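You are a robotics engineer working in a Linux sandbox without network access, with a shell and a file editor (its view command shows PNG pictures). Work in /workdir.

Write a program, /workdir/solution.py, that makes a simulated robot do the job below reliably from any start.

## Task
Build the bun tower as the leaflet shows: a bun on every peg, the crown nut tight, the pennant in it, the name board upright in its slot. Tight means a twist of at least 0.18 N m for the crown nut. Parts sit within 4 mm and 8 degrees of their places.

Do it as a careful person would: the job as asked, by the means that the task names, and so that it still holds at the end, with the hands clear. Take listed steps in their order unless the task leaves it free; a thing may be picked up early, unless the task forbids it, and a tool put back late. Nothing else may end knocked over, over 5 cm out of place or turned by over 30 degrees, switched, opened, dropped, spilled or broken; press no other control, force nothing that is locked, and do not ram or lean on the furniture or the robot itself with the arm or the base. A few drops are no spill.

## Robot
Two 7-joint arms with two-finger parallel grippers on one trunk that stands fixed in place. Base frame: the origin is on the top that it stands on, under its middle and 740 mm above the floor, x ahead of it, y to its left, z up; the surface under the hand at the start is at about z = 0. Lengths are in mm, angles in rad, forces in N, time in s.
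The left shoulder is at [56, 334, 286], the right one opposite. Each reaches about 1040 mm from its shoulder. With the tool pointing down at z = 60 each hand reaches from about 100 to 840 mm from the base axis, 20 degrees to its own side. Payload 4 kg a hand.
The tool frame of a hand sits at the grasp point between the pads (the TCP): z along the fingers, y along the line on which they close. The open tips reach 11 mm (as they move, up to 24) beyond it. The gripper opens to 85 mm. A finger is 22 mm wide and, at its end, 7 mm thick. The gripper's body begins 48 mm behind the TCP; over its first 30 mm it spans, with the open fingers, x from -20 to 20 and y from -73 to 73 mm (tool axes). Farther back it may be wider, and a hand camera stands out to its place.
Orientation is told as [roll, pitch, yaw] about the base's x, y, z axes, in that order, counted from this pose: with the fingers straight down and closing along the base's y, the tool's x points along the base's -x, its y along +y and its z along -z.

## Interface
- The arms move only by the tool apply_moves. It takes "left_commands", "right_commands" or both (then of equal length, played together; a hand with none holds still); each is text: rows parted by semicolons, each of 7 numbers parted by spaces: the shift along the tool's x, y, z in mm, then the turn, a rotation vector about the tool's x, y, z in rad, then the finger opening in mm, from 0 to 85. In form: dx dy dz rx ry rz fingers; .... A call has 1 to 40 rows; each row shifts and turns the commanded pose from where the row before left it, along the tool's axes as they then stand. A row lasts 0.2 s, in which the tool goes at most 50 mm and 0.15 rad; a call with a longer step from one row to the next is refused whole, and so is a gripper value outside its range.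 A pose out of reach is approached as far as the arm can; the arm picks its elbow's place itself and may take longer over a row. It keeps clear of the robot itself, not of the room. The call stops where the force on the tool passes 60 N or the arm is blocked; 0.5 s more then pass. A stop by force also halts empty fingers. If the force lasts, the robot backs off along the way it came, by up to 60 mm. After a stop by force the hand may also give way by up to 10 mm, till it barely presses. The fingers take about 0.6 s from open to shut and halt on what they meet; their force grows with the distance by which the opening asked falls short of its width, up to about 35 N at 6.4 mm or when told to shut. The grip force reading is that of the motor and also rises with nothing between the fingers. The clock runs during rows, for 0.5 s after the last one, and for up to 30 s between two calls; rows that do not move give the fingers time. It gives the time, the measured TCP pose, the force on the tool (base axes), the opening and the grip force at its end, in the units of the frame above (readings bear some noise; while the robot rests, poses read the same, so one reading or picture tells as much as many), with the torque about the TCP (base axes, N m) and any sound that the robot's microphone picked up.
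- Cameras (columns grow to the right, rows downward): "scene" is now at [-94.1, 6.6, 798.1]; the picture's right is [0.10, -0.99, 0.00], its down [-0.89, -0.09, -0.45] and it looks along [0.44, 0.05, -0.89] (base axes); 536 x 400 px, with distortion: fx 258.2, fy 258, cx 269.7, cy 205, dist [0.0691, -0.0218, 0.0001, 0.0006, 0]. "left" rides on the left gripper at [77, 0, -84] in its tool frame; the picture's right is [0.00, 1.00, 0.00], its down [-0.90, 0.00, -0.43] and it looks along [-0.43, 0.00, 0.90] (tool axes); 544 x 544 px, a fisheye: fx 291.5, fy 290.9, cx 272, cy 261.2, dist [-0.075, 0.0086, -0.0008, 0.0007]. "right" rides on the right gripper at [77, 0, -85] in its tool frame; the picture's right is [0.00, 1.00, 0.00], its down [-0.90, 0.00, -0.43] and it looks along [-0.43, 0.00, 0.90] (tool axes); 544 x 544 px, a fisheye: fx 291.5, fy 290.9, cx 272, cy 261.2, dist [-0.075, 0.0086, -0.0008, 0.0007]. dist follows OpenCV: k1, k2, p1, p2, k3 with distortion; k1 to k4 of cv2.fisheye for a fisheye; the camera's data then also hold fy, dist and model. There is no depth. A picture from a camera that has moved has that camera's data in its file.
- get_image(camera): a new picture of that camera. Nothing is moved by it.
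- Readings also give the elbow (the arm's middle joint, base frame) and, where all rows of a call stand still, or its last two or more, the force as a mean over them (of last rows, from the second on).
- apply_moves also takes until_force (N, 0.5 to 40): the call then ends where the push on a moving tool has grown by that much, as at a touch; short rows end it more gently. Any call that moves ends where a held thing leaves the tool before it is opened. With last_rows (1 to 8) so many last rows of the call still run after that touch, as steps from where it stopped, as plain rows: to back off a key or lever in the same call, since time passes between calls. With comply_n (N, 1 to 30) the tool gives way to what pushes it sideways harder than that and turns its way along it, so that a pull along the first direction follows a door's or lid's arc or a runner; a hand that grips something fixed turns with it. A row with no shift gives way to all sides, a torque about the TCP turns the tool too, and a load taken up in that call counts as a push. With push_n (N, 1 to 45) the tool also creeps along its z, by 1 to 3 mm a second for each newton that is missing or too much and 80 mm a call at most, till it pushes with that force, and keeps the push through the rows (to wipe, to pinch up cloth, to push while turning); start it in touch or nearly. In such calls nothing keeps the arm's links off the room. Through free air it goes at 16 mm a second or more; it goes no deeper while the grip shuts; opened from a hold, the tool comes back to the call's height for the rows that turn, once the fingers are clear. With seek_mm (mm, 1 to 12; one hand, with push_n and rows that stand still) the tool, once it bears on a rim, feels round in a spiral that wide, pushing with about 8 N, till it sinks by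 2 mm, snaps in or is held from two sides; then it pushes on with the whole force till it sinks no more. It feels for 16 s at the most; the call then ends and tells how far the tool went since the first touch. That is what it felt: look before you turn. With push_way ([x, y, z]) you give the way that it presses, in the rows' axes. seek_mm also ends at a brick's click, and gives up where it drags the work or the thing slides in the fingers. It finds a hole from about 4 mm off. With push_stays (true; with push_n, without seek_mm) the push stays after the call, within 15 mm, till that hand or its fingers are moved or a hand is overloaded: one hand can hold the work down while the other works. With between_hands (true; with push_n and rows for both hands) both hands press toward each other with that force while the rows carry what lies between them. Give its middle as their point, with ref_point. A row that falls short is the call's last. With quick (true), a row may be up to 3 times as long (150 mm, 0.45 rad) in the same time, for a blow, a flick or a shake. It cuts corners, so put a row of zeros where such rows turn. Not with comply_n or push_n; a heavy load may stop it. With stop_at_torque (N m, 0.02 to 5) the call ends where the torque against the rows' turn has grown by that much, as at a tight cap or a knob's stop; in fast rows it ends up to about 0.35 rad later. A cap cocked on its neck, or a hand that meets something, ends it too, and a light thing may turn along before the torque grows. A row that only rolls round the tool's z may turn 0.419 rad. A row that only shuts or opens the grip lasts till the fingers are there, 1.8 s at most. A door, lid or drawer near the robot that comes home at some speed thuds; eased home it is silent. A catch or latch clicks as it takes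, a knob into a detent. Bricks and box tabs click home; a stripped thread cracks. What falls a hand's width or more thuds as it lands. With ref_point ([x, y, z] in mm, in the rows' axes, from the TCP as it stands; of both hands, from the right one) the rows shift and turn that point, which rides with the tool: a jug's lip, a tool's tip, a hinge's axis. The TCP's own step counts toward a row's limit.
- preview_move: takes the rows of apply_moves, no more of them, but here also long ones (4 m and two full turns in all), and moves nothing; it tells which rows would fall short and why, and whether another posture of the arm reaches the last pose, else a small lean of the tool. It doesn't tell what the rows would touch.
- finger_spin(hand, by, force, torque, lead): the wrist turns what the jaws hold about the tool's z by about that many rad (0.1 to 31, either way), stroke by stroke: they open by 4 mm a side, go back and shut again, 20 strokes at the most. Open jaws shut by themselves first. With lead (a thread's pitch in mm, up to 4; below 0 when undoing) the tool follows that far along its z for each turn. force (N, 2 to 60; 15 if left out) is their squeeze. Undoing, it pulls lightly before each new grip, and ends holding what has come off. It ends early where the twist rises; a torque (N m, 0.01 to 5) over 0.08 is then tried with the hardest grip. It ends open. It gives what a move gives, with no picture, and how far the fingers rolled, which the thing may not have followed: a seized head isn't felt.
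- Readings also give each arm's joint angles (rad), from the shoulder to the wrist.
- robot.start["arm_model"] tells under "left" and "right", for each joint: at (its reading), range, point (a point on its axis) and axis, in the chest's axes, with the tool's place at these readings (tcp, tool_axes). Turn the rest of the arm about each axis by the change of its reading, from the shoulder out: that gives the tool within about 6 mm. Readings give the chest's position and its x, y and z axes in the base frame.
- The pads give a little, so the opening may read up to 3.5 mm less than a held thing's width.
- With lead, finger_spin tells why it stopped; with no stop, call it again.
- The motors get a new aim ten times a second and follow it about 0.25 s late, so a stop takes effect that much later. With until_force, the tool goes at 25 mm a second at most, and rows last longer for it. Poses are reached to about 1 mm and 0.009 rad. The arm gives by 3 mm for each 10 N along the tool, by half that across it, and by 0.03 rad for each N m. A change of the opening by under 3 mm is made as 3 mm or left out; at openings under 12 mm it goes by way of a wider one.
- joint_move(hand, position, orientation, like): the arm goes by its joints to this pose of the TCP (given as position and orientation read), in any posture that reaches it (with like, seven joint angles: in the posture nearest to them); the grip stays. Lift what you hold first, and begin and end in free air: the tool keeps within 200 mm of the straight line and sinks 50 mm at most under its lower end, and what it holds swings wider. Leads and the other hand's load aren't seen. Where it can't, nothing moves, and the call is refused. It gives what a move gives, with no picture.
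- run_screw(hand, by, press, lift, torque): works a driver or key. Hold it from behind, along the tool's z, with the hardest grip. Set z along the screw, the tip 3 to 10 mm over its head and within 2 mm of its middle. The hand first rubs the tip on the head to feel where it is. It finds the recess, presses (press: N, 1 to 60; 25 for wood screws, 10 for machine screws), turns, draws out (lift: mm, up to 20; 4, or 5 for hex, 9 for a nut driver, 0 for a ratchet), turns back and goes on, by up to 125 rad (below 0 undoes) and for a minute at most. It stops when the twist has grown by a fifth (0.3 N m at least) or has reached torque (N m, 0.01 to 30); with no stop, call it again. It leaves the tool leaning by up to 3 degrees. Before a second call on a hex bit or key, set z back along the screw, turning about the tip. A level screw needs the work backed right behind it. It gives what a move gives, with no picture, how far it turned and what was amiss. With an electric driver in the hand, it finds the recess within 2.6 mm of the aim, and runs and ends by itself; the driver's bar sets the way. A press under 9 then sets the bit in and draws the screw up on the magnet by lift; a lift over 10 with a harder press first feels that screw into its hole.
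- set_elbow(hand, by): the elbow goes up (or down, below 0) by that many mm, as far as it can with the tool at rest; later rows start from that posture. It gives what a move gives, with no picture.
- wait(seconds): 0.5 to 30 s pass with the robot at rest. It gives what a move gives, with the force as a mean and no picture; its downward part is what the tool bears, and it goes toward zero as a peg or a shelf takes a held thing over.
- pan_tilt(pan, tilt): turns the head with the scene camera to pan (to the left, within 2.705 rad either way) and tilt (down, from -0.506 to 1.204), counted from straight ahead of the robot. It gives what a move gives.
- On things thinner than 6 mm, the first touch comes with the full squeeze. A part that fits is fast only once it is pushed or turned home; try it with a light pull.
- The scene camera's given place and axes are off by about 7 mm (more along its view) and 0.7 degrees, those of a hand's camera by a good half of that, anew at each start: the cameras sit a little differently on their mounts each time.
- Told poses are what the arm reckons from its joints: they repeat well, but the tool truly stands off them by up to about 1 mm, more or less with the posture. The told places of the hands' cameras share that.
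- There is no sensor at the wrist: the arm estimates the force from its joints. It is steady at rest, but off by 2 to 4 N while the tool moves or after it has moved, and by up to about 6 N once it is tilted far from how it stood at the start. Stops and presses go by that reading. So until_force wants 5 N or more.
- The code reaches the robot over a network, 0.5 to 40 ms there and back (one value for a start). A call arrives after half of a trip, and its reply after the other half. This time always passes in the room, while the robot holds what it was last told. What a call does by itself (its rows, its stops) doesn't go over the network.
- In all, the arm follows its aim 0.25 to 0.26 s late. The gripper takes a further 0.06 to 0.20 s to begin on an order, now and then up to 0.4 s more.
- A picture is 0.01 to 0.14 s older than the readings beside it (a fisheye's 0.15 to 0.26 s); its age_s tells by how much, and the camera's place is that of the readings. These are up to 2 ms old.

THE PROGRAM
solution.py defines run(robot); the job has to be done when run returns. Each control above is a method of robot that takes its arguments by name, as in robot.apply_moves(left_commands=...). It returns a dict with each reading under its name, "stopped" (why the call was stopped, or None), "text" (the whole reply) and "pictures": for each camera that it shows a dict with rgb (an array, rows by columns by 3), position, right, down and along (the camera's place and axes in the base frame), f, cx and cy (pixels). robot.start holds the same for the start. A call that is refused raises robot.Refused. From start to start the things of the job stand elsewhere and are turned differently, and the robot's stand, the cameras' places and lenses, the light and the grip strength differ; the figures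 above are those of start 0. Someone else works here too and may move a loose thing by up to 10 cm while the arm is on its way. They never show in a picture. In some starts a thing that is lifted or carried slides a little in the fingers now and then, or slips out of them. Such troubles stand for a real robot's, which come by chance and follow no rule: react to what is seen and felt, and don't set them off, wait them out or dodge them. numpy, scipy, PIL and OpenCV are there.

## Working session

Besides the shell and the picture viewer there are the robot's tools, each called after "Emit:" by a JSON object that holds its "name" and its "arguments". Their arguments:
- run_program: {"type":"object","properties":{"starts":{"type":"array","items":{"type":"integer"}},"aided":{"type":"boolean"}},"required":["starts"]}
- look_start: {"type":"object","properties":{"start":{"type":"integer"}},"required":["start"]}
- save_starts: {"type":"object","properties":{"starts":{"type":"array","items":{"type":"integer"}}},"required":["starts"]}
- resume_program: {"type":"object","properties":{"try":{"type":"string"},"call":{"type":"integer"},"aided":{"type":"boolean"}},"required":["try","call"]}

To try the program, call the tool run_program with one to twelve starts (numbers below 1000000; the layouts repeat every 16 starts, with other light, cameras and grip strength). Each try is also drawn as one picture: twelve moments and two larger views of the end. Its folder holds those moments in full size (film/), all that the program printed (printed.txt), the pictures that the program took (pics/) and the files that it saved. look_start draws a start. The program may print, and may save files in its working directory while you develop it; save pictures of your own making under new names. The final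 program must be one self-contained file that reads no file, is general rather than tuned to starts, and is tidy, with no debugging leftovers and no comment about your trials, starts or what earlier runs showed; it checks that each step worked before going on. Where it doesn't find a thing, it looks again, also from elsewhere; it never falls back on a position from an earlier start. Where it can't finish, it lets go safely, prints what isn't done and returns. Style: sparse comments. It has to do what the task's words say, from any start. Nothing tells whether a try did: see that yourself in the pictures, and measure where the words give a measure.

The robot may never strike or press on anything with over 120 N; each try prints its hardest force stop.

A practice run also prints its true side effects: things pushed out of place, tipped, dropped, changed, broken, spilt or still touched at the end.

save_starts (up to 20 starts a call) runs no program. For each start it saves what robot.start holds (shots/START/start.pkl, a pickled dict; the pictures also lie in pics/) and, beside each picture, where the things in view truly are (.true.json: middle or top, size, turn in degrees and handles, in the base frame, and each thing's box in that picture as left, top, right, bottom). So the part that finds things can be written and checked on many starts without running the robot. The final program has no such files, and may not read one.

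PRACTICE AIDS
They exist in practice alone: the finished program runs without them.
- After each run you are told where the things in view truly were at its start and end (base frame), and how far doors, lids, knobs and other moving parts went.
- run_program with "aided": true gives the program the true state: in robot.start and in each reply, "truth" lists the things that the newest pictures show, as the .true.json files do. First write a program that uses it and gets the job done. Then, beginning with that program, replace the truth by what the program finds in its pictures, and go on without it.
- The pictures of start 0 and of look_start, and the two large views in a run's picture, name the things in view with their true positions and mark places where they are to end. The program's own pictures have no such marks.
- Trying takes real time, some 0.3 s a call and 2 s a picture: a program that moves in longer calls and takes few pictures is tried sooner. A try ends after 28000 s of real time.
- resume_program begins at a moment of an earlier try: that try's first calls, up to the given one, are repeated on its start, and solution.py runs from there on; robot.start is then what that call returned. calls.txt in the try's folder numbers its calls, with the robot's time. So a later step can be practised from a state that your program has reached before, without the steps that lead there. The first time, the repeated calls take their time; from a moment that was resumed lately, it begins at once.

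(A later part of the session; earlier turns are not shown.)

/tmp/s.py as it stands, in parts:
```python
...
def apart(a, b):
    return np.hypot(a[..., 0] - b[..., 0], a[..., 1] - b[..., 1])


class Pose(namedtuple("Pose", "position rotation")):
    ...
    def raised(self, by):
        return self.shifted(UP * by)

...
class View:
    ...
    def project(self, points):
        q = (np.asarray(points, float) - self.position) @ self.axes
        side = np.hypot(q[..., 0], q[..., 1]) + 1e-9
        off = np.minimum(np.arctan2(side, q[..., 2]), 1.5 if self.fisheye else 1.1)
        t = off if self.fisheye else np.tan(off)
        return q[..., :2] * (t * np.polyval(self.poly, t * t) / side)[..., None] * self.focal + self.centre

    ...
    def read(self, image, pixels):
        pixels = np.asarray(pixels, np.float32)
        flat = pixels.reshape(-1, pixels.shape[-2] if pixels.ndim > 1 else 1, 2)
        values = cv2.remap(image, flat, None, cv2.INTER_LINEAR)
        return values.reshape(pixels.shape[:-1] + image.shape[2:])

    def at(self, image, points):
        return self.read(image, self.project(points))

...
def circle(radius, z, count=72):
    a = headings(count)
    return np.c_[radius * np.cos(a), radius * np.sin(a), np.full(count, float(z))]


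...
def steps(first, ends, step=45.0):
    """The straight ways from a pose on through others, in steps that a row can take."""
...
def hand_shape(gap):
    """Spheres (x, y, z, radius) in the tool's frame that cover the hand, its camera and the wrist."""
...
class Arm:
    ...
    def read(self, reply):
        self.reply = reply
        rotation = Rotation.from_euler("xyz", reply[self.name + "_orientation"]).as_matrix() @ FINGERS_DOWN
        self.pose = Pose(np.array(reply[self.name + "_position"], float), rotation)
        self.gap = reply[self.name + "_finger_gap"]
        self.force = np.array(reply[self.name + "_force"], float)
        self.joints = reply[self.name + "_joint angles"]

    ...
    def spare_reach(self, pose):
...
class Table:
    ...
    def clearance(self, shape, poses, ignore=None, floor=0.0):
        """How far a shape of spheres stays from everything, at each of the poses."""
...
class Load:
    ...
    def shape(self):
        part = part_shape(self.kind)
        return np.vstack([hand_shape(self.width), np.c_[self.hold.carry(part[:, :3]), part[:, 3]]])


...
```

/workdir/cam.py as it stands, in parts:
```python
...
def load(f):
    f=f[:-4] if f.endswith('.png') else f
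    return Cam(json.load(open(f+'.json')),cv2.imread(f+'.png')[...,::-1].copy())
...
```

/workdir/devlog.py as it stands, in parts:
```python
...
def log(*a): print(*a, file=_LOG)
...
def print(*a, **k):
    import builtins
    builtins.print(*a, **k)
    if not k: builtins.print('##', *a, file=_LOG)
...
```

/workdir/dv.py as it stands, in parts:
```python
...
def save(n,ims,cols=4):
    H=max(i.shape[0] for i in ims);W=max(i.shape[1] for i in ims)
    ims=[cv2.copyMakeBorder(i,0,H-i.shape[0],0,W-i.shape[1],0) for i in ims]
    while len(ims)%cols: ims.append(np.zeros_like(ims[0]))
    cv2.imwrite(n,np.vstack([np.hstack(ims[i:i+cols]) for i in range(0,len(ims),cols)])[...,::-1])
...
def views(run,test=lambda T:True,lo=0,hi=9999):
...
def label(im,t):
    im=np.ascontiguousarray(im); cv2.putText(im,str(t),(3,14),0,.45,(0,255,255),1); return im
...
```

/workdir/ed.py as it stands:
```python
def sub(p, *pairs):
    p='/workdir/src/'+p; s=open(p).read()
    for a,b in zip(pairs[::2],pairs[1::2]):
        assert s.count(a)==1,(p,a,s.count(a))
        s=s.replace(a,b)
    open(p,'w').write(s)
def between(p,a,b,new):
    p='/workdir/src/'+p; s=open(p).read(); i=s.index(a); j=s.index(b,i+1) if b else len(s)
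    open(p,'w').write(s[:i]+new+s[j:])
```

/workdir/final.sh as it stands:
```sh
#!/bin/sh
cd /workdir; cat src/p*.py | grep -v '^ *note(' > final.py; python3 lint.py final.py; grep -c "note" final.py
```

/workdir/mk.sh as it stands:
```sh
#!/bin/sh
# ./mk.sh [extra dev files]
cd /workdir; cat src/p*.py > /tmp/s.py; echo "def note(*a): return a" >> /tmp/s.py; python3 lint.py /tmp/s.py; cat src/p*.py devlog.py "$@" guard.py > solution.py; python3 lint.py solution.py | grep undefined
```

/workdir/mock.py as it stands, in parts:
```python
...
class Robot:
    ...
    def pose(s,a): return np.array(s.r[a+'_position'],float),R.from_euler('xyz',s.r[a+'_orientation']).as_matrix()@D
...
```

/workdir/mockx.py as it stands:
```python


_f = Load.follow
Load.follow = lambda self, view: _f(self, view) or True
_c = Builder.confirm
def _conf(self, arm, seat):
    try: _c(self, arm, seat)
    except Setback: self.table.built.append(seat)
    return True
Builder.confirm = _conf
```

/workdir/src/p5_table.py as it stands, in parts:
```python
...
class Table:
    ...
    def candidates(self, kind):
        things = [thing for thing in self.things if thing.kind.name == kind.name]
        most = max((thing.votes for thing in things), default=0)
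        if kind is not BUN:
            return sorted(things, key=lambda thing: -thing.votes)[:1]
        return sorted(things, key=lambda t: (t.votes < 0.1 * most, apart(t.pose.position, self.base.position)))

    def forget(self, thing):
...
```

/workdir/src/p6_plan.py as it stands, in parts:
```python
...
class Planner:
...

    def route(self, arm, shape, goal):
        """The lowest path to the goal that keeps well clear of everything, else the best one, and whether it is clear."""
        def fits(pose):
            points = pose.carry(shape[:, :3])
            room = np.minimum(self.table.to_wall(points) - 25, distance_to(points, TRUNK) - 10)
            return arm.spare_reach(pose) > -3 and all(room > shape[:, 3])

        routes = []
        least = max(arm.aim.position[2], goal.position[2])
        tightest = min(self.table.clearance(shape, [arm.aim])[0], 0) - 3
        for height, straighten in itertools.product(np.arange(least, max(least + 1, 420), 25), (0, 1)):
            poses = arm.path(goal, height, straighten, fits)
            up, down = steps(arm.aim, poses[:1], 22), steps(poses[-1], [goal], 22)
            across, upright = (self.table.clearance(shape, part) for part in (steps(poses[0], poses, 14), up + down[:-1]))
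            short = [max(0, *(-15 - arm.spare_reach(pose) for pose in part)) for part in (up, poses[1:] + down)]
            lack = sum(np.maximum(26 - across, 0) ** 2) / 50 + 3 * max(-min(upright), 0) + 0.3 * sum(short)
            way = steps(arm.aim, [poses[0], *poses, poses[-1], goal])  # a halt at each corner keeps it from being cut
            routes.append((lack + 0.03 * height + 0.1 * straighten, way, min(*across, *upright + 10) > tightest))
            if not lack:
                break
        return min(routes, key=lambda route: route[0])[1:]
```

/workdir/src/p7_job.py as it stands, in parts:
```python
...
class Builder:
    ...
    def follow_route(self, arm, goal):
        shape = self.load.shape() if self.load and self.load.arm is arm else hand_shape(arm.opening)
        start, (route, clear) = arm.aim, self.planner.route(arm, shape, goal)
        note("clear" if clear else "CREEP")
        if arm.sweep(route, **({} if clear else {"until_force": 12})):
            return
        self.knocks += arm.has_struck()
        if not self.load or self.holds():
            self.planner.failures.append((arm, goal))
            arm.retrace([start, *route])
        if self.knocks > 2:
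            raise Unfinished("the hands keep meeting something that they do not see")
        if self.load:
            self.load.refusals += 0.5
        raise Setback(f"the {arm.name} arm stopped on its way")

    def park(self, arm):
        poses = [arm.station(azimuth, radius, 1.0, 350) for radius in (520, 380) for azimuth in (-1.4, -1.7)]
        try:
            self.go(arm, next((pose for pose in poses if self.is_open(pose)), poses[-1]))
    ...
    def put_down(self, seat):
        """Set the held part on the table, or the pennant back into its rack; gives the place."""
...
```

View /workdir/runs/037_start76/film.png

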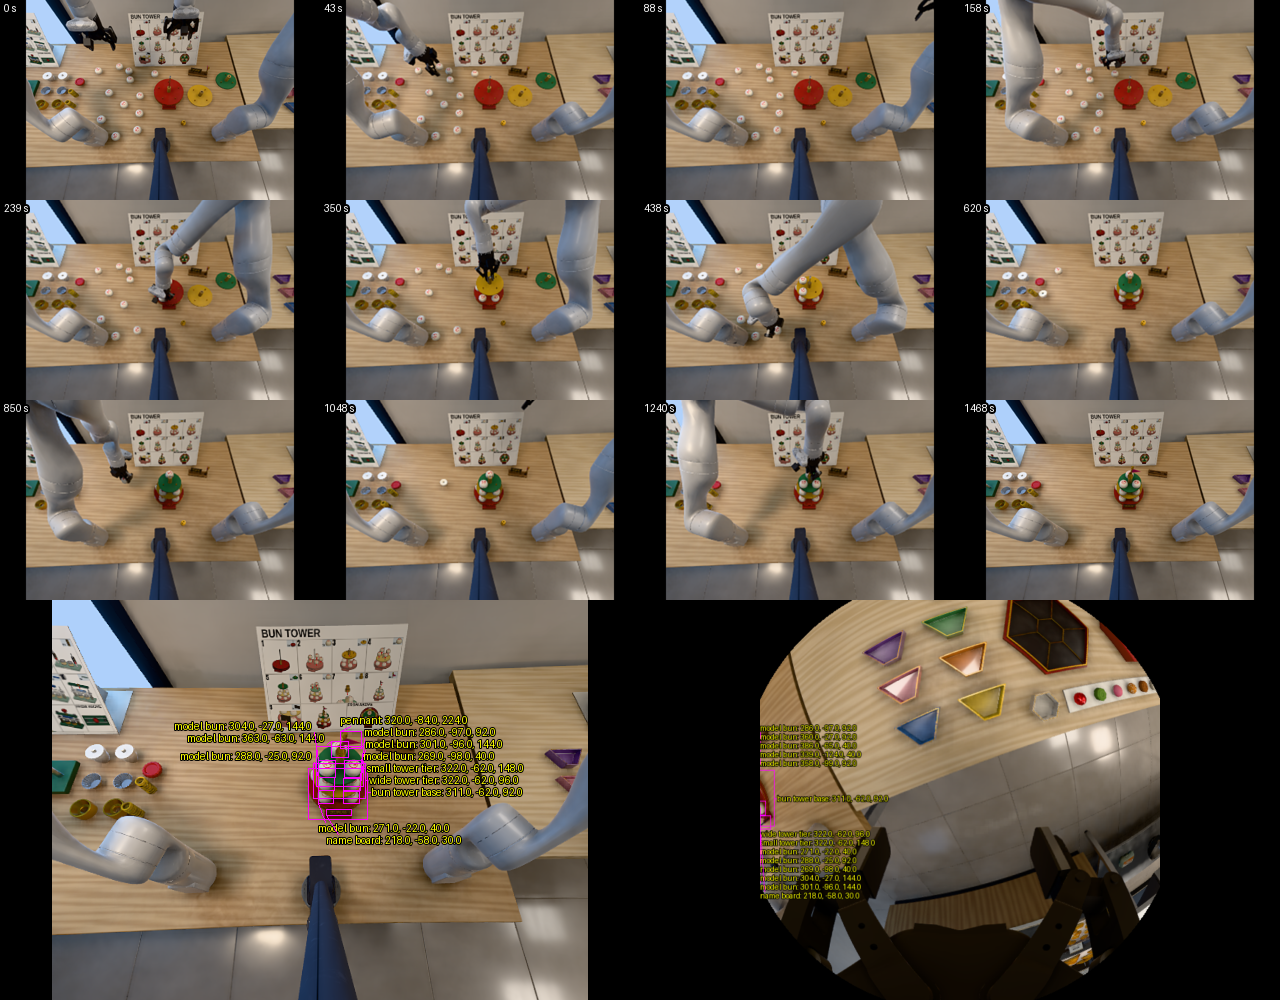

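```bash
cd /workdir; cat > t58.py <<'E'
from dv import *
ims=[]; c=np.array([410,490,10.])
g=np.stack(np.meshgrid(c[0]-np.arange(-130,130,1.),c[1]-np.arange(-130,130,1.),[10.],indexing='ij'),-1)[:,:,0]
for v in views('037_start76',lambda T:apart(T.position,c)<330):
    p=v.project(c)
    if np.linalg.norm(p-v.centre)<235 and v.at(v.light,circle(40,0)+c).mean()>0.6:
        ims.append(label(v.at(v.rgb,g),f'{v.k} {v.T.position.round()}'))
print(len(ims)); save('v/a.png',ims[:2]+ims[-22:] if len(ims)>24 else ims,6)
E
python3 t58.py; grep -n "get_image" keep/037_start76/calls.txt | head -2; awk '{print}' keep/037_start76/calls.txt | sed -n '210,212p' | cut -c1-150
```

```text
14
6:6 20.4 s get_image
8:8 25.8 s get_image
210 535.2 s get_image
211 543.7 s apply_moves
212 552.5 s apply_moves
```

View /workdir/v/a.png

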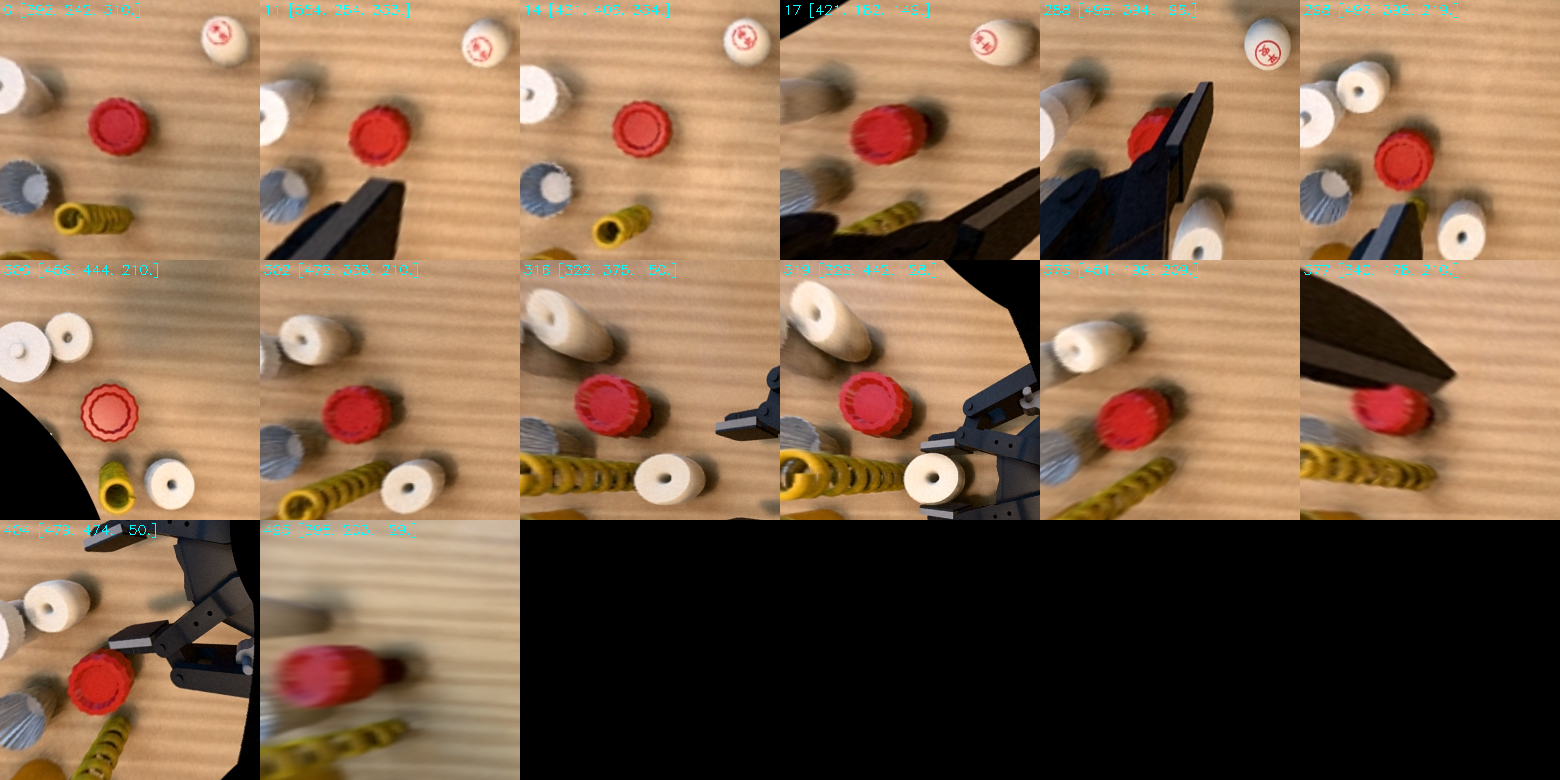

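```bash
cd /workdir; python3 - <<'E'
import glob,cv2,numpy as np
ims=[]
for f in sorted(glob.glob('runs/037_start76/film/*')):
    im=cv2.imread(f)
    if im is None: continue
    c=im[135:205,60:150].astype(int); m=(c[...,2]>110)&(c[...,1]<0.45*c[...,2]); ys,xs=np.nonzero(m)
    print(f.split('/')[-1],im.shape[:2],m.sum(),xs.mean().round(1) if m.any() else '',ys.mean().round(1) if m.any() else '')
E
grep -n "^take bun \[458" -A14 keep/037_start76/log.txt | cut -c1-170
```

```text
00_0s.png (400, 640) 0  
01_43s.png (400, 640) 0  
02_88s.png (400, 640) 0  
03_158s.png (400, 640) 0  
04_239s.png (400, 640) 0  
05_350s.png (400, 640) 0  
06_438s.png (400, 640) 0  
07_620s.png (400, 640) 0  
08_850s.png (400, 640) 0  
09_1048s.png (400, 640) 78 86.2 35.0
10_1240s.png (400, 640) 36 87.3 37.6
11_1468s.png (400, 640) 82 86.4 34.8
507:take bun [458.6 550.6   0. ] left -1.25 1.82 6.9 FALLEN 179
508-clear
509-  867 l [352.9 -15.  224.6] err [1.1 0.2 0.5] [ 3  6 -2] F [-1.5 -1.1 -0.2] g 61.9 q 0.8 1.1 0.2  
510-  869 l [409.7  40.2 224.6] err [0.3 0.5 0. ] [1 5 3] F [-0.3 -1.5  1.6] g 61.9 q 0.9 1.2 -0.1  
511-elbow 24 True [1.133, 0.44, 0.627, 1.646, -0.267, 1.114, -0.262] None
512-  872 l [447.2  98.4 224.6] err [ 0.2  0.3 -0.2] [-1  2 -2] F [-0.8  0.1  0.4] g 61.9 q 0.8 1.2 -0.6  
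513-  873 l [502.7 184.1 224.6] err [0.8 0.7 0. ] [0 3 0] F [ 0.  -1.1  0.3] g 61.9 q 0.9 1.2 -0.9  
514-elbow 26 True [0.506, 0.429, 0.197, 1.59, 0.0, 1.103, -1.255] None
515-  877 l [526.  354.  224.6] err [-0.8  0.1  0.9] [1 2 2] F [-1.9 -0.3  1.7] g 61.9 q 0.4 1.1 -1.7  
516-  879 l [478.4 472.6 224.6] err [ 0.1 -0.3  0.3] [ 3 -1  3] F [-1.5  0.5  0.9] g 61.9 q 0.6 1.1 -2.0  
517-  881 l [478.4 472.6  50.7] err [-0.1 -0.  -0.1] [ 4 -4  5] F [-2.   1.1  0.7] g 61.9 q 0.7 1.1 -2.4  
518-  look l [-0.8 -2.3 -0.7 -5.6  5.   1.7]  0
519-  885 l [462.2 535.5  28.6] err [-0.1  0.8  0.1] [ 4 -4  5] F [-3.2  1.1  0.4] g 61.9 q 0.7 0.9 -2.4  
520-  887 l [462.2 535.5  28.6] err [-0.   0.7 -0. ] [ 4 -4  5] F [-3.   1.2  0.4] g 45.7 q 0.7 0.9 -2.4  
521-  888 l [462.2 535.5  88.6] err [-0.1  0.5  0.2] [ 2 -5  6] F [-2.2  2.  -0.7] g 45.7 q 0.8 1.0 -2.4  
```

```bash
cd /workdir; python3 - <<'E'
import glob,cv2,numpy as np
ims=[]
for f in sorted(glob.glob('runs/037_start76/film/*')):
    im=cv2.imread(f)
    c=im[135:205,110:200].astype(int); m=(c[...,2]>110)&(c[...,1]<0.45*c[...,2]); ys,xs=np.nonzero(m)
    print(f.split('/')[-1],m.sum(),xs.mean().round(1) if m.any() else '',ys.mean().round(1) if m.any() else '',end=' | ')
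    if f.split('/')[-1][:2] in ('00','07','09','11'): ims.append(cv2.resize(im[135:225,70:200],None,fx=3,fy=3,interpolation=2))
cv2.imwrite('v/a.png',np.hstack(ims))
E
```

```text
00_0s.png 211 48.8 27.9 | 01_43s.png 212 48.8 28.2 | 02_88s.png 216 49.2 28.2 | 03_158s.png 67 54.1 29.8 | 04_239s.png 216 49.1 28.2 | 05_350s.png 217 49.3 28.2 | 06_438s.png 218 49.2 28.2 | 07_620s.png 219 49.2 28.3 | 08_850s.png 0   | 09_1048s.png 202 41.1 33.9 | 10_1240s.png 167 43.0 34.8 | 11_1468s.png 219 41.4 33.9 | 
```

View /workdir/v/a.png

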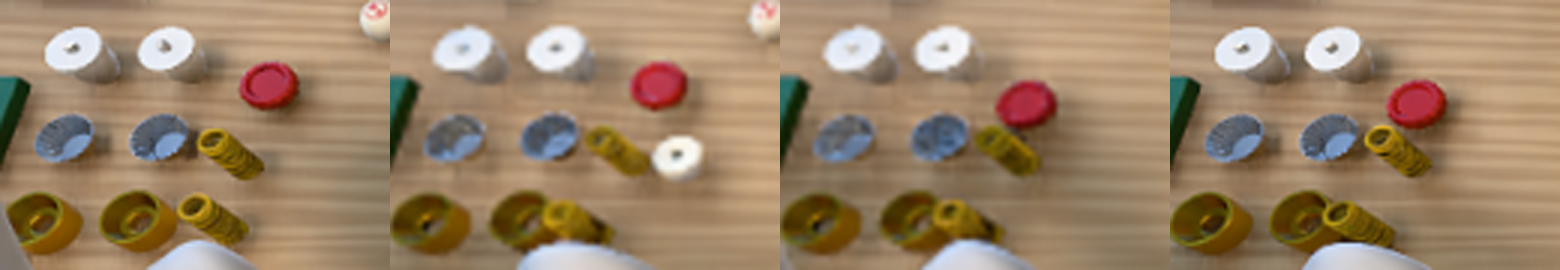

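```bash
cd /workdir; cat > t59.py <<'E'
import glob,re,numpy as np
np.set_printoptions(precision=0,suppress=True)
vec=lambda l,i=0: np.array(re.findall(r'\[([^\]]*)\]',l)[i].split(),float)
for d in sorted(glob.glob('keep/0[23]*')):
    if d[5:8] in ('029','031','033','036'): continue
    L=open(d+'/log.txt').read().split('\n'); take=None; out=[]
    for i,l in enumerate(L):
        if l.startswith('take'):
            take=l
            if 'FALLEN' in l and 'bun' in l: out.append('F%s'%vec(l)[:2])
        if 'bun: it fell' in l:
            m=next((x for x in L[i:i-8:-1] if 'left the tool' in x),None) or next(x for x in L[i::-1] if ' err ' in x)
            out.append('D%s>%s'%(vec(take)[:2],vec(m)+vec(m,1)))
    if out: print(d[5:],' '.join(out).replace('.','').replace('  ',' ').replace('[ ','['))
E
python3 t59.py
```

```text
025_start19 D[232 134]>[268 -57 117] D[400  6]>[252 -6 192] D[353 117]>[328 85 241] D[61 173]>[100 -25 216] D[489 152]>[230 -123 217] D[380 261]>[271 -2 217]
025_start24 D[315 121]>[402  9 217] D[468 107]>[396 36 217] D[364 194]>[347 87 192] F[323 108] F[318 103] D[112 55]>[168 36 142] D[100 69]>[379 -90 158] F[376 -56] D[131 186]>[407  4 170]
026_start47 D[ 6 -154]>[273 -196 248]
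027_start69 D[30 -122]>[256 -248 248] F[247 -176] F[247 -177] F[246 -176] F[245 -176] F[245 -176] F[242 -173] F[246 -172] F[243 -179] F[391 -22] F[391 -22] F[391 -22] F[391 -22] F[391 -22] F[391 -22] F[391 -22] F[391 -22] F[391 -22] F[391 -22] F[391 -22] F[391 -22] F[391 -22] F[391 -22] F[391 -22]
032_start58 D[93 200]>[226 -17 220]
034_start101 D[338 80]>[338 78 82]
034_start83 D[217 339]>[226 320 221] F[309 381] D[309 381]>[211 228 396]
035_start64 D[339 252]>[346 245 240] F[335 166]
035_start71 D[52 195]>[51 192 225] D[530 217]>[530 216 87] F[44 200]
035_start73 D[434 -60]>[406 -232 213] F[466 -154]
037_start76 D[159 333]>[196 278 247] D[498 393]>[496 393 245] F[321 455] F[332 132] F[459 551] D[459 551]>[390 138 97] F[300 56] F[360 98] D[360 98]>[347 133 96] F[396 219]
037_start78 D[527 282]>[527 283 83] D[611 261]>[602 258 84] D[38 152]>[362  8 248] F[287 78]
037_start99 D[489 152]>[487 151 242] D[217 339]>[221 336 87] D[217 331]>[231 321 246] D[326 344]>[325 339 86] F[463 103] F[463 103] F[361 43]
```

```bash
cd /workdir; python3 sm.py keep/02[4-7]_* keep/03[2457]_* | tr '|' '\n' | awk '{if($0 ~ /^[0-9.]*\)/) printf "|%s",$0; else printf "\n%s",$0}' | grep "H(" | python3 -c "
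import sys,re
for l in sys.stdin:
    for m in re.finditer(r'H\(([-0-9.]*),([-0-9.]*),([-0-9.]*)\|',l):
        if abs(float(m[3]))>1.8: print(l.strip()[:120]); break
"
```

```text
(no output)
```

```bash
cd /workdir; python3 sm.py keep/02[4-7]_* keep/03[2457]_* | python3 -c "
import sys,re
for L in sys.stdin:
  for l in L.split(' | '):
    for m in re.finditer(r'H\(([-0-9.]*),([-0-9.]*),([-0-9.]*)\|',l):
        if abs(float(m[3]))>1.8: print(L[:12].split()[0],l.strip()[:110]); break
"
```

```text
024_start38 bun:l H(0.0,0.0,3.2|-0,0,0|0.8) .
025_start19 bun:l H(0.1,0.1,3.9|-0,-0,-0|0.77) . .
026_start46 bun:r0.25 H(-0.0,-0.6,4.5|117,111,-0|0.62) 5 5 S 4 4
026_start47 cro:r H(-0.1,-0.1,-3.1|0,-0,0|0.79) . sp206 sp204 sp201 sp201
027_start57 bun:r0.6 H(0.9,-0.4,2.7|46,177,0|0.66) <its seat is not where it w> DOWN
027_start57 bun:r0.25 H(0.3,0.2,-4.6|145,-92,-0|0.72) .
027_start63 bun:r0.25 H(0.3,0.5,5.1|-149,85,-0|0.62) 8 7 7 6 6 S 5 5 <it did not go in> H(0.9,-0.4,0.5|-149,85,-0|0.85) 8 
032_start54 nam:l0.1 H(0.3,-0.0,-3.4|0,-0,-0|0.89) 12 . C(-1.0,-0.8|0.48) <## The bun tower is built.> CREEP
032_start79 bun:r0.25 H(0.6,0.0,4.2|-141,82,0|0.61) 7 6 5 5 S 3 3 q4
032_start85 nam:l0.1 H(2.8,-0.6,1.9|-3,-89,-3|0.54) 22 22 22 23 22 22 22 22 22 22 15 15 14 15 18 16 16 16 19 14 14 14 15 1
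034_start83 sma:r H(-0.3,-0.2,-5.5|0,-0,-0|0.82) t8.7 .
035_start54 bun:l0.6 CREEP H(-0.1,1.7,-2.0|32,10,0|0.63) .
035_start68 bun:l H(-0.4,-0.1,5.6|-0,0,-0|0.79) 3 3
035_start73 bun:r H(0.3,-0.2,3.6|0,0,0|0.98) . q-2
035_start73 nam:l0.1 H(0.5,0.4,-5.2|0,-0,-0|0.98) . <## The bun tower is built.>
037_start78 bun:l H(-0.2,-0.1,2.6|-0,0,0|0.87) .
037_start78 sma:r H(0.5,0.1,-6.4|0,0,0|0.87) t7.2 .
037_start78 nam:r0.2 H(1.4,0.2,-6.9|0,-0,0|0.91) 10 10 10 10 11 11 10 10 10 10 10 10 10 10 10 10 10 10 10 10 -2 <## The bu
```

```bash
cd /workdir; cp -r src src_bak4; python3 - <<'E'
from ed import *
sub('p6_plan.py','''    def route(self, arm, shape, goal):''','''    def route(self, arm, shape, goal, climb_late):''',
'''            way = steps(arm.aim, [poses[0], *poses, poses[-1], goal])  # a halt at each corner keeps it from being cut
            routes.append((lack + 0.03 * height + 0.1 * straighten, way, min(*across, *upright + 10) > tightest))
            if not lack:
                break
        return min(routes, key=lambda route: route[0])[1:]
''','''            routes.append((lack + 0.03 * height + 0.1 * straighten, poses, min(*across, *upright + 10) > tightest))
            if not lack:
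                break
        _, poses, clear = min(routes, key=lambda route: route[0])
        poses = self.begun_low(arm, shape, poses) if climb_late else poses
        return steps(arm.aim, [poses[0], *poses, poses[-1], goal]), clear  # a halt at a corner keeps it from being cut

    def begun_low(self, arm, shape, poses):
        """A level path with its first stretch lowered as far as there is ample room: what is carried low lands softly."""
        needed = np.clip(self.table.clearance(shape, poses) - 1, 25, 36)
        path, count = list(poses), len(poses)
        for z in np.arange(arm.aim.position[2] + 12, poses[0].position[2], 20)[::-1]:
            lower = [pose.raised(z - pose.position[2]) for pose in poses]
            roomy = (self.table.clearance(shape, lower) > needed) & [arm.spare_reach(pose) > 0 for pose in lower]
            count = np.clip(np.argmin([*roomy, False]) - 1, 0, count)
            path[:count] = lower[:count]
        return path
''')
sub('p7_job.py','''        shape = self.load.shape() if self.load and self.load.arm is arm else hand_shape(arm.opening)
        start, (route, clear) = arm.aim, self.planner.route(arm, shape, goal)
''','''        loaded = self.load and self.load.arm is arm
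        shape = self.load.shape() if loaded else hand_shape(arm.opening)
        start, (route, clear) = arm.aim, self.planner.route(arm, shape, goal, loaded and not self.load.taken_as.part)
''')
E
cat > mockr.py <<'E'


_bl = Planner.begun_low
def _blow(self, arm, shape, poses):
    path = _bl(self, arm, shape, poses)
    c = lambda p: int(self.table.clearance(shape, steps(p[0], p, 8)).min())
    log('LOW', int(apart(arm.aim.position, self.table.base.position)), [int(p.position[2]) for p in path][:11], len(path), c(poses), c(path))
    return path
Planner.begun_low = _blow
E
./mk.sh mockx.py mockr.py; for r in 037_start76 037_start99; do timeout 280 python3 mock.py $r 120 | tail -3; grep "^LOW\|Trace" /tmp/mock/log.txt | tr -d ','; done
```

```text
unused globals []
long lines [] lines 1710
bun: it is not where it was
bun: it is not where it was
The bun tower is built.
LOW 165 [97 97 97 97 97 97 97 97 97 137 141] 18 24 24
LOW 179 [97 97 116 116 116] 5 18 18
LOW 227 [97 97 97 97 97 97 97 97 97 97 97] 16 28 28
LOW 263 [97 97 97 97 97 117 117 177 237 241 241] 15 29 29
LOW 278 [98 98 98 118 158 198 217 217 217 217 217] 12 24 24
LOW 193 [141 161 261 281 281 281 288] 7 53 46
LOW 306 [197 217 217 217 217 217 217 217 217 217 217] 15 26 26
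LOW 265 [97 97 97 117 157 168 168 168 168] 9 26 26
LOW 382 [217 217 217 217 217 217 217 217 243 243 243] 12 31 31
LOW 298 [97 97 97 97 157 197 237 243 243 243 243] 11 31 31
LOW 382 [143 163 183 183 183 183 183 183 183 203 203] 17 52 46
LOW 393 [246 246 246 246 246 246 246 246 246 246 246] 17 1 1
LOW 178 [117 197 217 245 245] 5 37 37
LOW 223 [97 137 217 237 245 245 245 245] 8 34 34
LOW 216 [98 118 198 238 258 258 266] 7 54 49
LOW 281 [178 178 178 178 178 178 218 258 318 338 338] 12 45 44
LOW 232 [160 160 180 180 180 180 220 240 260 280 280] 25 41 39
bun: it is not where it was
bun: it is not where it was
The bun tower is built.
LOW 203 [97 97 97 97 116 116 116] 7 21 21
LOW 208 [97 97 157 191 191 191] 6 32 32
LOW 223 [97 97 97 97 97 117 157 197 237 241 241] 18 30 30
LOW 367 [97 97 97 97 97 97 97 97 177 237 241] 14 30 30
LOW 396 [98 98 98 98 98 98 98 118 138 142 142] 13 31 31
LOW 246 [121 141 161 261 281 281 281 288] 8 53 46
LOW 289 [97 97 97 97 137 157 168 168] 8 23 23
LOW 368 [97 97 97 97 97 117 168 168 168 168 168] 11 20 20
LOW 399 [99 99 99 99 99 99 99 99 99 99 139] 19 32 32
LOW 416 [97 97 97 97 97 97 97 97 137 193 193] 12 22 22
LOW 428 [183 183 183 183 183 183 183 183 183 183 203] 17 53 35
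LOW 508 [338 338 338 338 338 338 338 338 338 338 338] 16 135 134
LOW 508 [338 338 338 338 338 338 338 338 338 338 338] 23 99 99
LOW 508 [338 338 338 338 338 338 338 338 338 338 338] 31 125 125
LOW 398 [114 114 114 114 114 114 154 174 174 174 252] 20 70 47
LOW 198 [118 178 238 258 258 266] 6 54 50
LOW 321 [198 198 198 198 198 198 238 278 338 338 340] 11 45 37
LOW 273 [140 140 140 240 240 240 240 240 240 240 240] 11 23 23
```

```bash
cd /workdir; python3 - <<'E'
from ed import *
sub('p5_table.py','''        return sorted(things, key=lambda t: (t.votes < 0.1 * most, apart(t.pose.position, self.base.position)))
''','''        well_seen = [thing for thing in things if thing.votes >= min(1.2, most / 2)]
        return sorted(well_seen, key=lambda thing: apart(thing.pose.position, self.base.position))
''')
E
./mk.sh mockx.py; timeout 280 python3 mock.py 037_start78 120 | tail -3; ./final.sh; cp final.py solution.py; timeout 280 python3 mock.py 037_start77 60 | tail -3; ./mk.sh
```

```text
unused globals []
long lines [] lines 1711
The bun tower is built.
unused globals []
long lines [] lines 1696
0
bun: it is not where it was
bun: it has shifted in the fingers
enough
unused globals []
long lines [] lines 1711
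```

```bash
cd /workdir; python3 - <<'E'
from ed import *
sub('p7_job.py','''        if self.load:
            with contextlib.suppress(Setback, Unfinished):
                self.put_down(self.seat)
        for arm in self.arms:
            with contextlib.suppress(Setback, Unfinished):
                self.park(arm)
''','''        troubles = Setback, Unfinished, self.robot.Refused
        for _ in range(3):
            with contextlib.suppress(*troubles):
                if self.load:
                    self.put_down(self.seat)
        for arm in self.arms:
            with contextlib.suppress(*troubles):
                self.park(arm)
''')
E
./mk.sh mockx.py; timeout 280 python3 mock.py 037_start78 120 | tail -3; ./mk.sh; tail -5 solution.py
```

```text
unused globals []
long lines [] lines 1713
The bun tower is built.
unused globals []
long lines [] lines 1713
def run(robot):
    import traceback, builtins
    try: _run2(robot)
    except Exception as e:
        log(traceback.format_exc()); builtins.print('CRASH', repr(e)[:150], [f.lineno for f in traceback.extract_tb(e.__traceback__)][-3:])
```

Emit:
{"name": "run_program", "arguments": {"starts": [76,83,80,81,82,84]}}

```text
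start 76: the program ran to its end; ended at 956 s after 331 calls; force stops 0; side effects: none; picture: runs/038_start76/film.png
truly, at the start (base frame, mm): bun tower base middle [311.0, -62.0, 92.0], turned -92.0 degrees; wide tower tier middle [295.0, -255.0, 26.0], turned -91.0 degrees; small tower tier middle [396.0, -438.0, 26.0], turned 144.0 degrees; model bun middle [188.0, 117.0, 16.0], turned 36.0 degrees; model bun middle [329.0, 307.0, 16.0], turned -107.0 degrees; model bun middle [529.0, 259.0, 16.0], turned -12.0 degrees; model bun middle [60.0, 241.0, 16.0], turned -63.0 degrees; model bun middle [302.0, 116.0, 16.0], turned 159.0 degrees; model bun middle [247.0, 210.0, 16.0], turned -120.0 degrees; model bun middle [422.0, 182.0, 16.0], turned -19.0 degrees; model bun middle [159.0, 332.0, 16.0], turned 170.0 degrees; model bun middle [463.0, 21.0, 16.0], turned -16.0 degrees; model bun middle [491.0, 194.0, 16.0], turned -175.0 degrees; model bun middle [497.0, 393.0, 16.0], turned 135.0 degrees; model bun middle [89.0, 125.0, 16.0], turned -118.0 degrees; pennant middle [467.0, -318.0, 43.0], turned -12.0 degrees
truly, at the end (base frame, mm): bun tower base middle [311.0, -62.0, 92.0], turned -92.0 degrees; wide tower tier middle [322.0, -62.0, 96.0], turned -88.0 degrees; small tower tier middle [321.0, -62.0, 148.0], turned -91.0 degrees; model bun middle [271.0, -22.0, 40.0], turned 152.0 degrees; model bun middle [303.0, -26.0, 144.0], turned -62.0 degrees; model bun middle [287.0, -99.0, 92.0], turned -85.0 degrees; model bun middle [359.0, -97.0, 92.0], turned 40.0 degrees; model bun middle [344.0, -2.0, 40.0], turned 143.0 degrees; model bun middle [339.0, -123.0, 40.0], turned -161.0 degrees; model bun middle [268.0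, -98.0, 40.0], turned -125.0 degrees; model bun middle [362.0, -62.0, 144.0], turned -162.0 degrees; model bun middle [386.0, -64.0, 40.0], turned 116.0 degrees; model bun middle [357.0, -25.0, 92.0], turned 82.0 degrees; model bun middle [302.0, -96.0, 144.0], turned 16.0 degrees; model bun middle [285.0, -27.0, 92.0], turned -101.0 degrees; pennant middle [319.0, -84.0, 224.0], turned -94.0 degrees
bun: the fingers did not close on it
The bun tower is built.

start 83: the program ran to its end; ended at 1277 s after 449 calls; force stops 0; side effects: none; picture: runs/038_start83/film.png
truly, at the start (base frame, mm): bun tower base middle [195.0, -65.0, 92.0], turned -84.0 degrees; wide tower tier middle [271.0, -305.0, 26.0], turned -87.0 degrees; small tower tier middle [471.0, -399.0, 26.0], turned -85.0 degrees; model bun middle [61.0, 172.0, 16.0], turned -4.0 degrees; model bun middle [425.0, -105.0, 16.0], turned 31.0 degrees; model bun middle [231.0, 138.0, 16.0], turned 74.0 degrees; model bun middle [326.0, 343.0, 16.0], turned -172.0 degrees; model bun middle [400.0, 8.0, 16.0], turned -33.0 degrees; model bun middle [354.0, 118.0, 16.0], turned -15.0 degrees; model bun middle [458.0, 338.0, 16.0], turned -64.0 degrees; model bun middle [216.0, 339.0, 16.0], turned -26.0 degrees; model bun middle [489.0, 152.0, 16.0], turned 67.0 degrees; model bun middle [208.0, 227.0, 16.0], turned 179.0 degrees; model bun middle [465.0, 263.0, 16.0], turned 54.0 degrees; model bun middle [380.0, 261.0, 16.0], turned -58.0 degrees; pennant middle [437.0, -305.0, 43.0], turned -3.0 degrees
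truly, at the end (base frame, mm): bun tower base middle [195.0, -65.0, 92.0], turned -84.0 degrees; wide tower tier middle [206.0, -65.0, 96.0], turned -85.0 degrees; small tower tier middle [206.0, -65.0, 148.0], turned 35.0 degrees; model bun middle [231.0, -123.0, 40.0], turned 16.0 degrees; model bun middle [151.0, -32.0, 40.0], turned -99.0 degrees; model bun middle [270.0, -58.0, 40.0], turned 36.0 degrees; model bun middle [183.0, -32.0, 144.0], turned 134.0 degrees; model bun middle [158.0, -107.0, 40.0], turned -84.0 degrees; model bun middle [189.0, -100.0, 144.0], turned -72.0 degrees; model bun middle [245.0, -98.0, 92.0], turned 41.0 degrees; model bun middle [168.0, -32.0, 92.0], turned 11.0 degrees; model bun middle [239.0, -26.0, 92.0], turned 157.0 degrees; model bun middle [246.0, -61.0, 144.0], turned 135.0 degrees; model bun middle [173.0, -104.0, 92.0], turned -128.0 degrees; pennant middle [206.0, -87.0, 224.0], turned -86.0 degrees; name board middle [102.0, -74.0, 30.0], turned -84.0 degrees
bun: the left arm stopped on its way
bun: it fell from the fingers
bun: the left arm stopped on its way
crown nut: it did not come up
crown nut: it fell from the fingers
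The bun tower is built.

start 80: the program ran to its end; ended at 941 s after 314 calls; force stops 0; side effects: none; picture: runs/038_start80/film.png
truly, at the start (base frame, mm): bun tower base middle [384.0, -12.0, 92.0], turned -85.0 degrees; wide tower tier middle [315.0, -244.0, 26.0], turned -62.0 degrees; small tower tier middle [580.0, -403.0, 26.0], turned 44.0 degrees; model bun middle [341.0, 328.0, 16.0], turned -162.0 degrees; model bun middle [217.0, 109.0, 16.0], turned -27.0 degrees; model bun middle [265.0, 371.0, 16.0], turned -176.0 degrees; model bun middle [337.0, 140.0, 16.0], turned 77.0 degrees; model bun middle [195.0, 417.0, 16.0], turned 80.0 degrees; model bun middle [455.0, 193.0, 16.0], turned -79.0 degrees; model bun middle [339.0, 252.0, 16.0], turned -21.0 degrees; model bun middle [219.0, 287.0, 16.0], turned -28.0 degrees; model bun middle [216.0, -65.0, 16.0], turned 177.0 degrees; model bun middle [433.0, 272.0, 16.0], turned -22.0 degrees; model bun middle [570.0, 419.0, 16.0], turned 172.0 degrees; model bun middle [536.0, 237.0, 16.0], turned -3.0 degrees; pennant middle [494.0, -254.0, 43.0], turned 4.0 degrees
truly, at the end (base frame, mm): bun tower base middle [384.0, -12.0, 92.0], turned -85.0 degrees; wide tower tier middle [395.0, -12.0, 96.0], turned 95.0 degrees; small tower tier middle [395.0, -11.0, 148.0], turned 156.0 degrees; model bun middle [362.0, -51.0, 92.0], turned 130.0 degrees; model bun middle [347.0, -54.0, 40.0], turned -64.0 degrees; model bun middle [435.0, -8.0, 144.0], turned -176.0 degrees; model bun middle [459.0, -5.0, 40.0], turned 82.0 degrees; model bun middle [379.0, -48.0, 144.0], turned -46.0 degrees; model bun middle [340.0, 21.0, 40.0], turned 136.0 degrees; model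 bun middle [420.0, -70.0, 40.0], turned -32.0 degrees; model bun middle [435.0, -45.0, 92.0], turned -22.0 degrees; model bun middle [409.0, 51.0, 40.0], turned 137.0 degrees; model bun middle [427.0, 28.0, 92.0], turned -107.0 degrees; model bun middle [372.0, 21.0, 144.0], turned 104.0 degrees; model bun middle [355.0, 21.0, 92.0], turned -28.0 degrees; pennant middle [396.0, -34.0, 224.0], turned -85.0 degrees
The bun tower is built.

start 81: the program ran to its end; ended at 1172 s after 388 calls; force stops 0; side effects: none; picture: runs/038_start81/film.png
truly, at the start (base frame, mm): bun tower base middle [303.0, -227.0, 92.0], turned -101.0 degrees; wide tower tier middle [265.0, -438.0, 26.0], turned -96.0 degrees; small tower tier middle [477.0, -587.0, 26.0], turned 9.0 degrees; model bun middle [197.0, -40.0, 16.0], turned 100.0 degrees; model bun middle [393.0, 101.0, 16.0], turned 59.0 degrees; model bun middle [128.0, -146.0, 16.0], turned 100.0 degrees; model bun middle [73.0, 160.0, 16.0], turned 138.0 degrees; model bun middle [311.0, 37.0, 16.0], turned 112.0 degrees; model bun middle [464.0, 5.0, 16.0], turned 113.0 degrees; model bun middle [575.0, 49.0, 16.0], turned -71.0 degrees; model bun middle [144.0, 71.0, 16.0], turned -20.0 degrees; model bun middle [454.0, -77.0, 16.0], turned -25.0 degrees; model bun middle [431.0, 202.0, 16.0], turned 60.0 degrees; model bun middle [229.0, 116.0, 16.0], turned -44.0 degrees; model bun middle [299.0, 278.0, 16.0], turned -90.0 degrees; pennant middle [445.0, -479.0, 43.0], turned 3.0 degrees
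truly, at the end (base frame, mm): bun tower base middle [303.0, -227.0, 92.0], turned -101.0 degrees; wide tower tier middle [313.0, -230.0, 96.0], turned -8.0 degrees; small tower tier middle [314.0, -229.0, 148.0], turned 19.0 degrees; model bun middle [345.0, -174.0, 40.0], turned 103.0 degrees; model bun middle [322.0, -293.0, 40.0], turned -41.0 degrees; model bun middle [270.0, -182.0, 40.0], turned -32.0 degrees; model bun middle [301.0, -190.0, 144.0], turned 111.0 degrees; model bun middle [355.0, -199.0, 92.0], turned 65.0 degrees; model bun middle [256.0, -257.0, 40.0], turned -4.0 degrees; model bun middle [345.0, -271.0, 92.0], turned -6.0 degrees; model bun middle [282.0, -189.0, 92.0], turned -12.0 degrees; model bun middle [376.0, -242.0, 40.0], turned -21.0 degrees; model bun middle [354.0, -237.0, 144.0], turned 80.0 degrees; model bun middle [272.0, -261.0, 92.0], turned -98.0 degrees; model bun middle [288.0, -258.0, 144.0], turned -145.0 degrees; pennant middle [308.0, -251.0, 224.0], turned -102.0 degrees
bun: it is not where it was
crown nut: it is not where it was
The bun tower is built.

start 82: the program ran to its end; ended at 963 s after 328 calls; force stops 0; side effects: none; picture: runs/038_start82/film.png
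truly, at the start (base frame, mm): bun tower base middle [317.0, -116.0, 92.0], turned -88.0 degrees; wide tower tier middle [334.0, -316.0, 26.0], turned -81.0 degrees; small tower tier middle [327.0, -490.0, 26.0], turned -98.0 degrees; model bun middle [301.0, 243.0, 16.0], turned 177.0 degrees; model bun middle [262.0, 104.0, 16.0], turned 84.0 degrees; model bun middle [400.0, 333.0, 16.0], turned -91.0 degrees; model bun middle [211.0, 294.0, 16.0], turned -25.0 degrees; model bun middle [463.0, 35.0, 16.0], turned -2.0 degrees; model bun middle [582.0, 252.0, 16.0], turned 159.0 degrees; model bun middle [120.0, 169.0, 16.0], turned -100.0 degrees; model bun middle [390.0, 238.0, 16.0], turned -85.0 degrees; model bun middle [452.0, 114.0, 16.0], turned 25.0 degrees; model bun middle [186.0, 33.0, 16.0], turned -51.0 degrees; model bun middle [365.0, 119.0, 16.0], turned 42.0 degrees; model bun middle [323.0, 344.0, 16.0], turned -87.0 degrees; pennant middle [500.0, -345.0, 43.0], turned 10.0 degrees
truly, at the end (base frame, mm): bun tower base middle [317.0, -117.0, 92.0], turned -88.0 degrees; wide tower tier middle [328.0, -116.0, 96.0], turned 3.0 degrees; small tower tier middle [328.0, -117.0, 148.0], turned -88.0 degrees; model bun middle [295.0, -154.0, 92.0], turned 90.0 degrees; model bun middle [275.0, -81.0, 40.0], turned -64.0 degrees; model bun middle [308.0, -83.0, 144.0], turned -104.0 degrees; model bun middle [367.0, -151.0, 92.0], turned -38.0 degrees; model bun middle [392.0, -114.0, 40.0], turned 16.0 degrees; model bun middle [369.0, -115.0, 144.0], turned 131.0 degrees; model bun middle [363.0, -78.0, 92.0], turned 114.0 degrees; model bun middle [291.0, -83.0, 92.0], turned -110.0 degrees; model bun middle [350.0, -177.0, 40.0], turned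 12.0 degrees; model bun middle [346.0, -55.0, 40.0], turned -3.0 degrees; model bun middle [278.0, -156.0, 40.0], turned -30.0 degrees; model bun middle [310.0, -152.0, 144.0], turned -160.0 degrees; pennant middle [328.0, -139.0, 223.0], turned -89.0 degrees
The bun tower is built.

start 84: the program ran to its end; ended at 1086 s after 372 calls; force stops 0; side effects: none; picture: runs/038_start84/film.png
truly, at the start (base frame, mm): bun tower base middle [369.0, -50.0, 92.0], turned -85.0 degrees; wide tower tier middle [249.0, -285.0, 26.0], turned -22.0 degrees; small tower tier middle [552.0, -391.0, 26.0], turned 27.0 degrees; model bun middle [406.0, 220.0, 16.0], turned -6.0 degrees; model bun middle [328.0, 301.0, 16.0], turned -150.0 degrees; model bun middle [271.0, 390.0, 16.0], turned -106.0 degrees; model bun middle [310.0, 207.0, 16.0], turned -175.0 degrees; model bun middle [164.0, -48.0, 16.0], turned 175.0 degrees; model bun middle [168.0, 53.0, 16.0], turned 177.0 degrees; model bun middle [455.0, 128.0, 16.0], turned -35.0 degrees; model bun middle [498.0, 245.0, 16.0], turned 87.0 degrees; model bun middle [319.0, 104.0, 16.0], turned 144.0 degrees; model bun middle [186.0, 175.0, 16.0], turned -176.0 degrees; model bun middle [631.0, 280.0, 16.0], turned -71.0 degrees; model bun middle [166.0, 256.0, 16.0], turned -101.0 degrees; pennant middle [552.0, -278.0, 43.0], turned 3.0 degrees
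truly, at the end (base frame, mm): bun tower base middle [369.0, -51.0, 92.0], turned -85.0 degrees; wide tower tier middle [380.0, -50.0, 96.0], turned 6.0 degrees; small tower tier middle [380.0, -50.0, 148.0], turned 34.0 degrees; model bun middle [413.0, -11.0, 92.0], turned -74.0 degrees; model bun middle [420.0, -82.0, 92.0], turned 147.0 degrees; model bun middle [364.0, -85.0, 144.0], turned -161.0 degrees; model bun middle [405.0, -109.0, 40.0], turned 160.0 degrees; model bun middle [326.0, -17.0, 40.0], turned 103.0 degrees; model bun middle [332.0, -91.0, 40.0], turned -178.0 degrees; model bun middle [348.0, -90.0, 92.0], turned -11.0 degrees; model bun middle [444.0, -45.0, 40.0], turned 147.0 degrees; model bun middle [341.0, -18.0, 92.0], turned -171.0 degrees; model bun middle [358.0, -17.0, 144.0], turned 99.0 degrees; model bun middle [420.0, -46.0, 144.0], turned -67.0 degrees; pennant middle [380.0, -72.0, 224.0], turned -88.0 degrees; name board middle [276.0, -59.0, 30.0], turned -85.0 degrees
bun: the fingers did not close on it
crown nut: the left arm stopped on its way
crown nut: it fell from the fingers
The bun tower is built.
```

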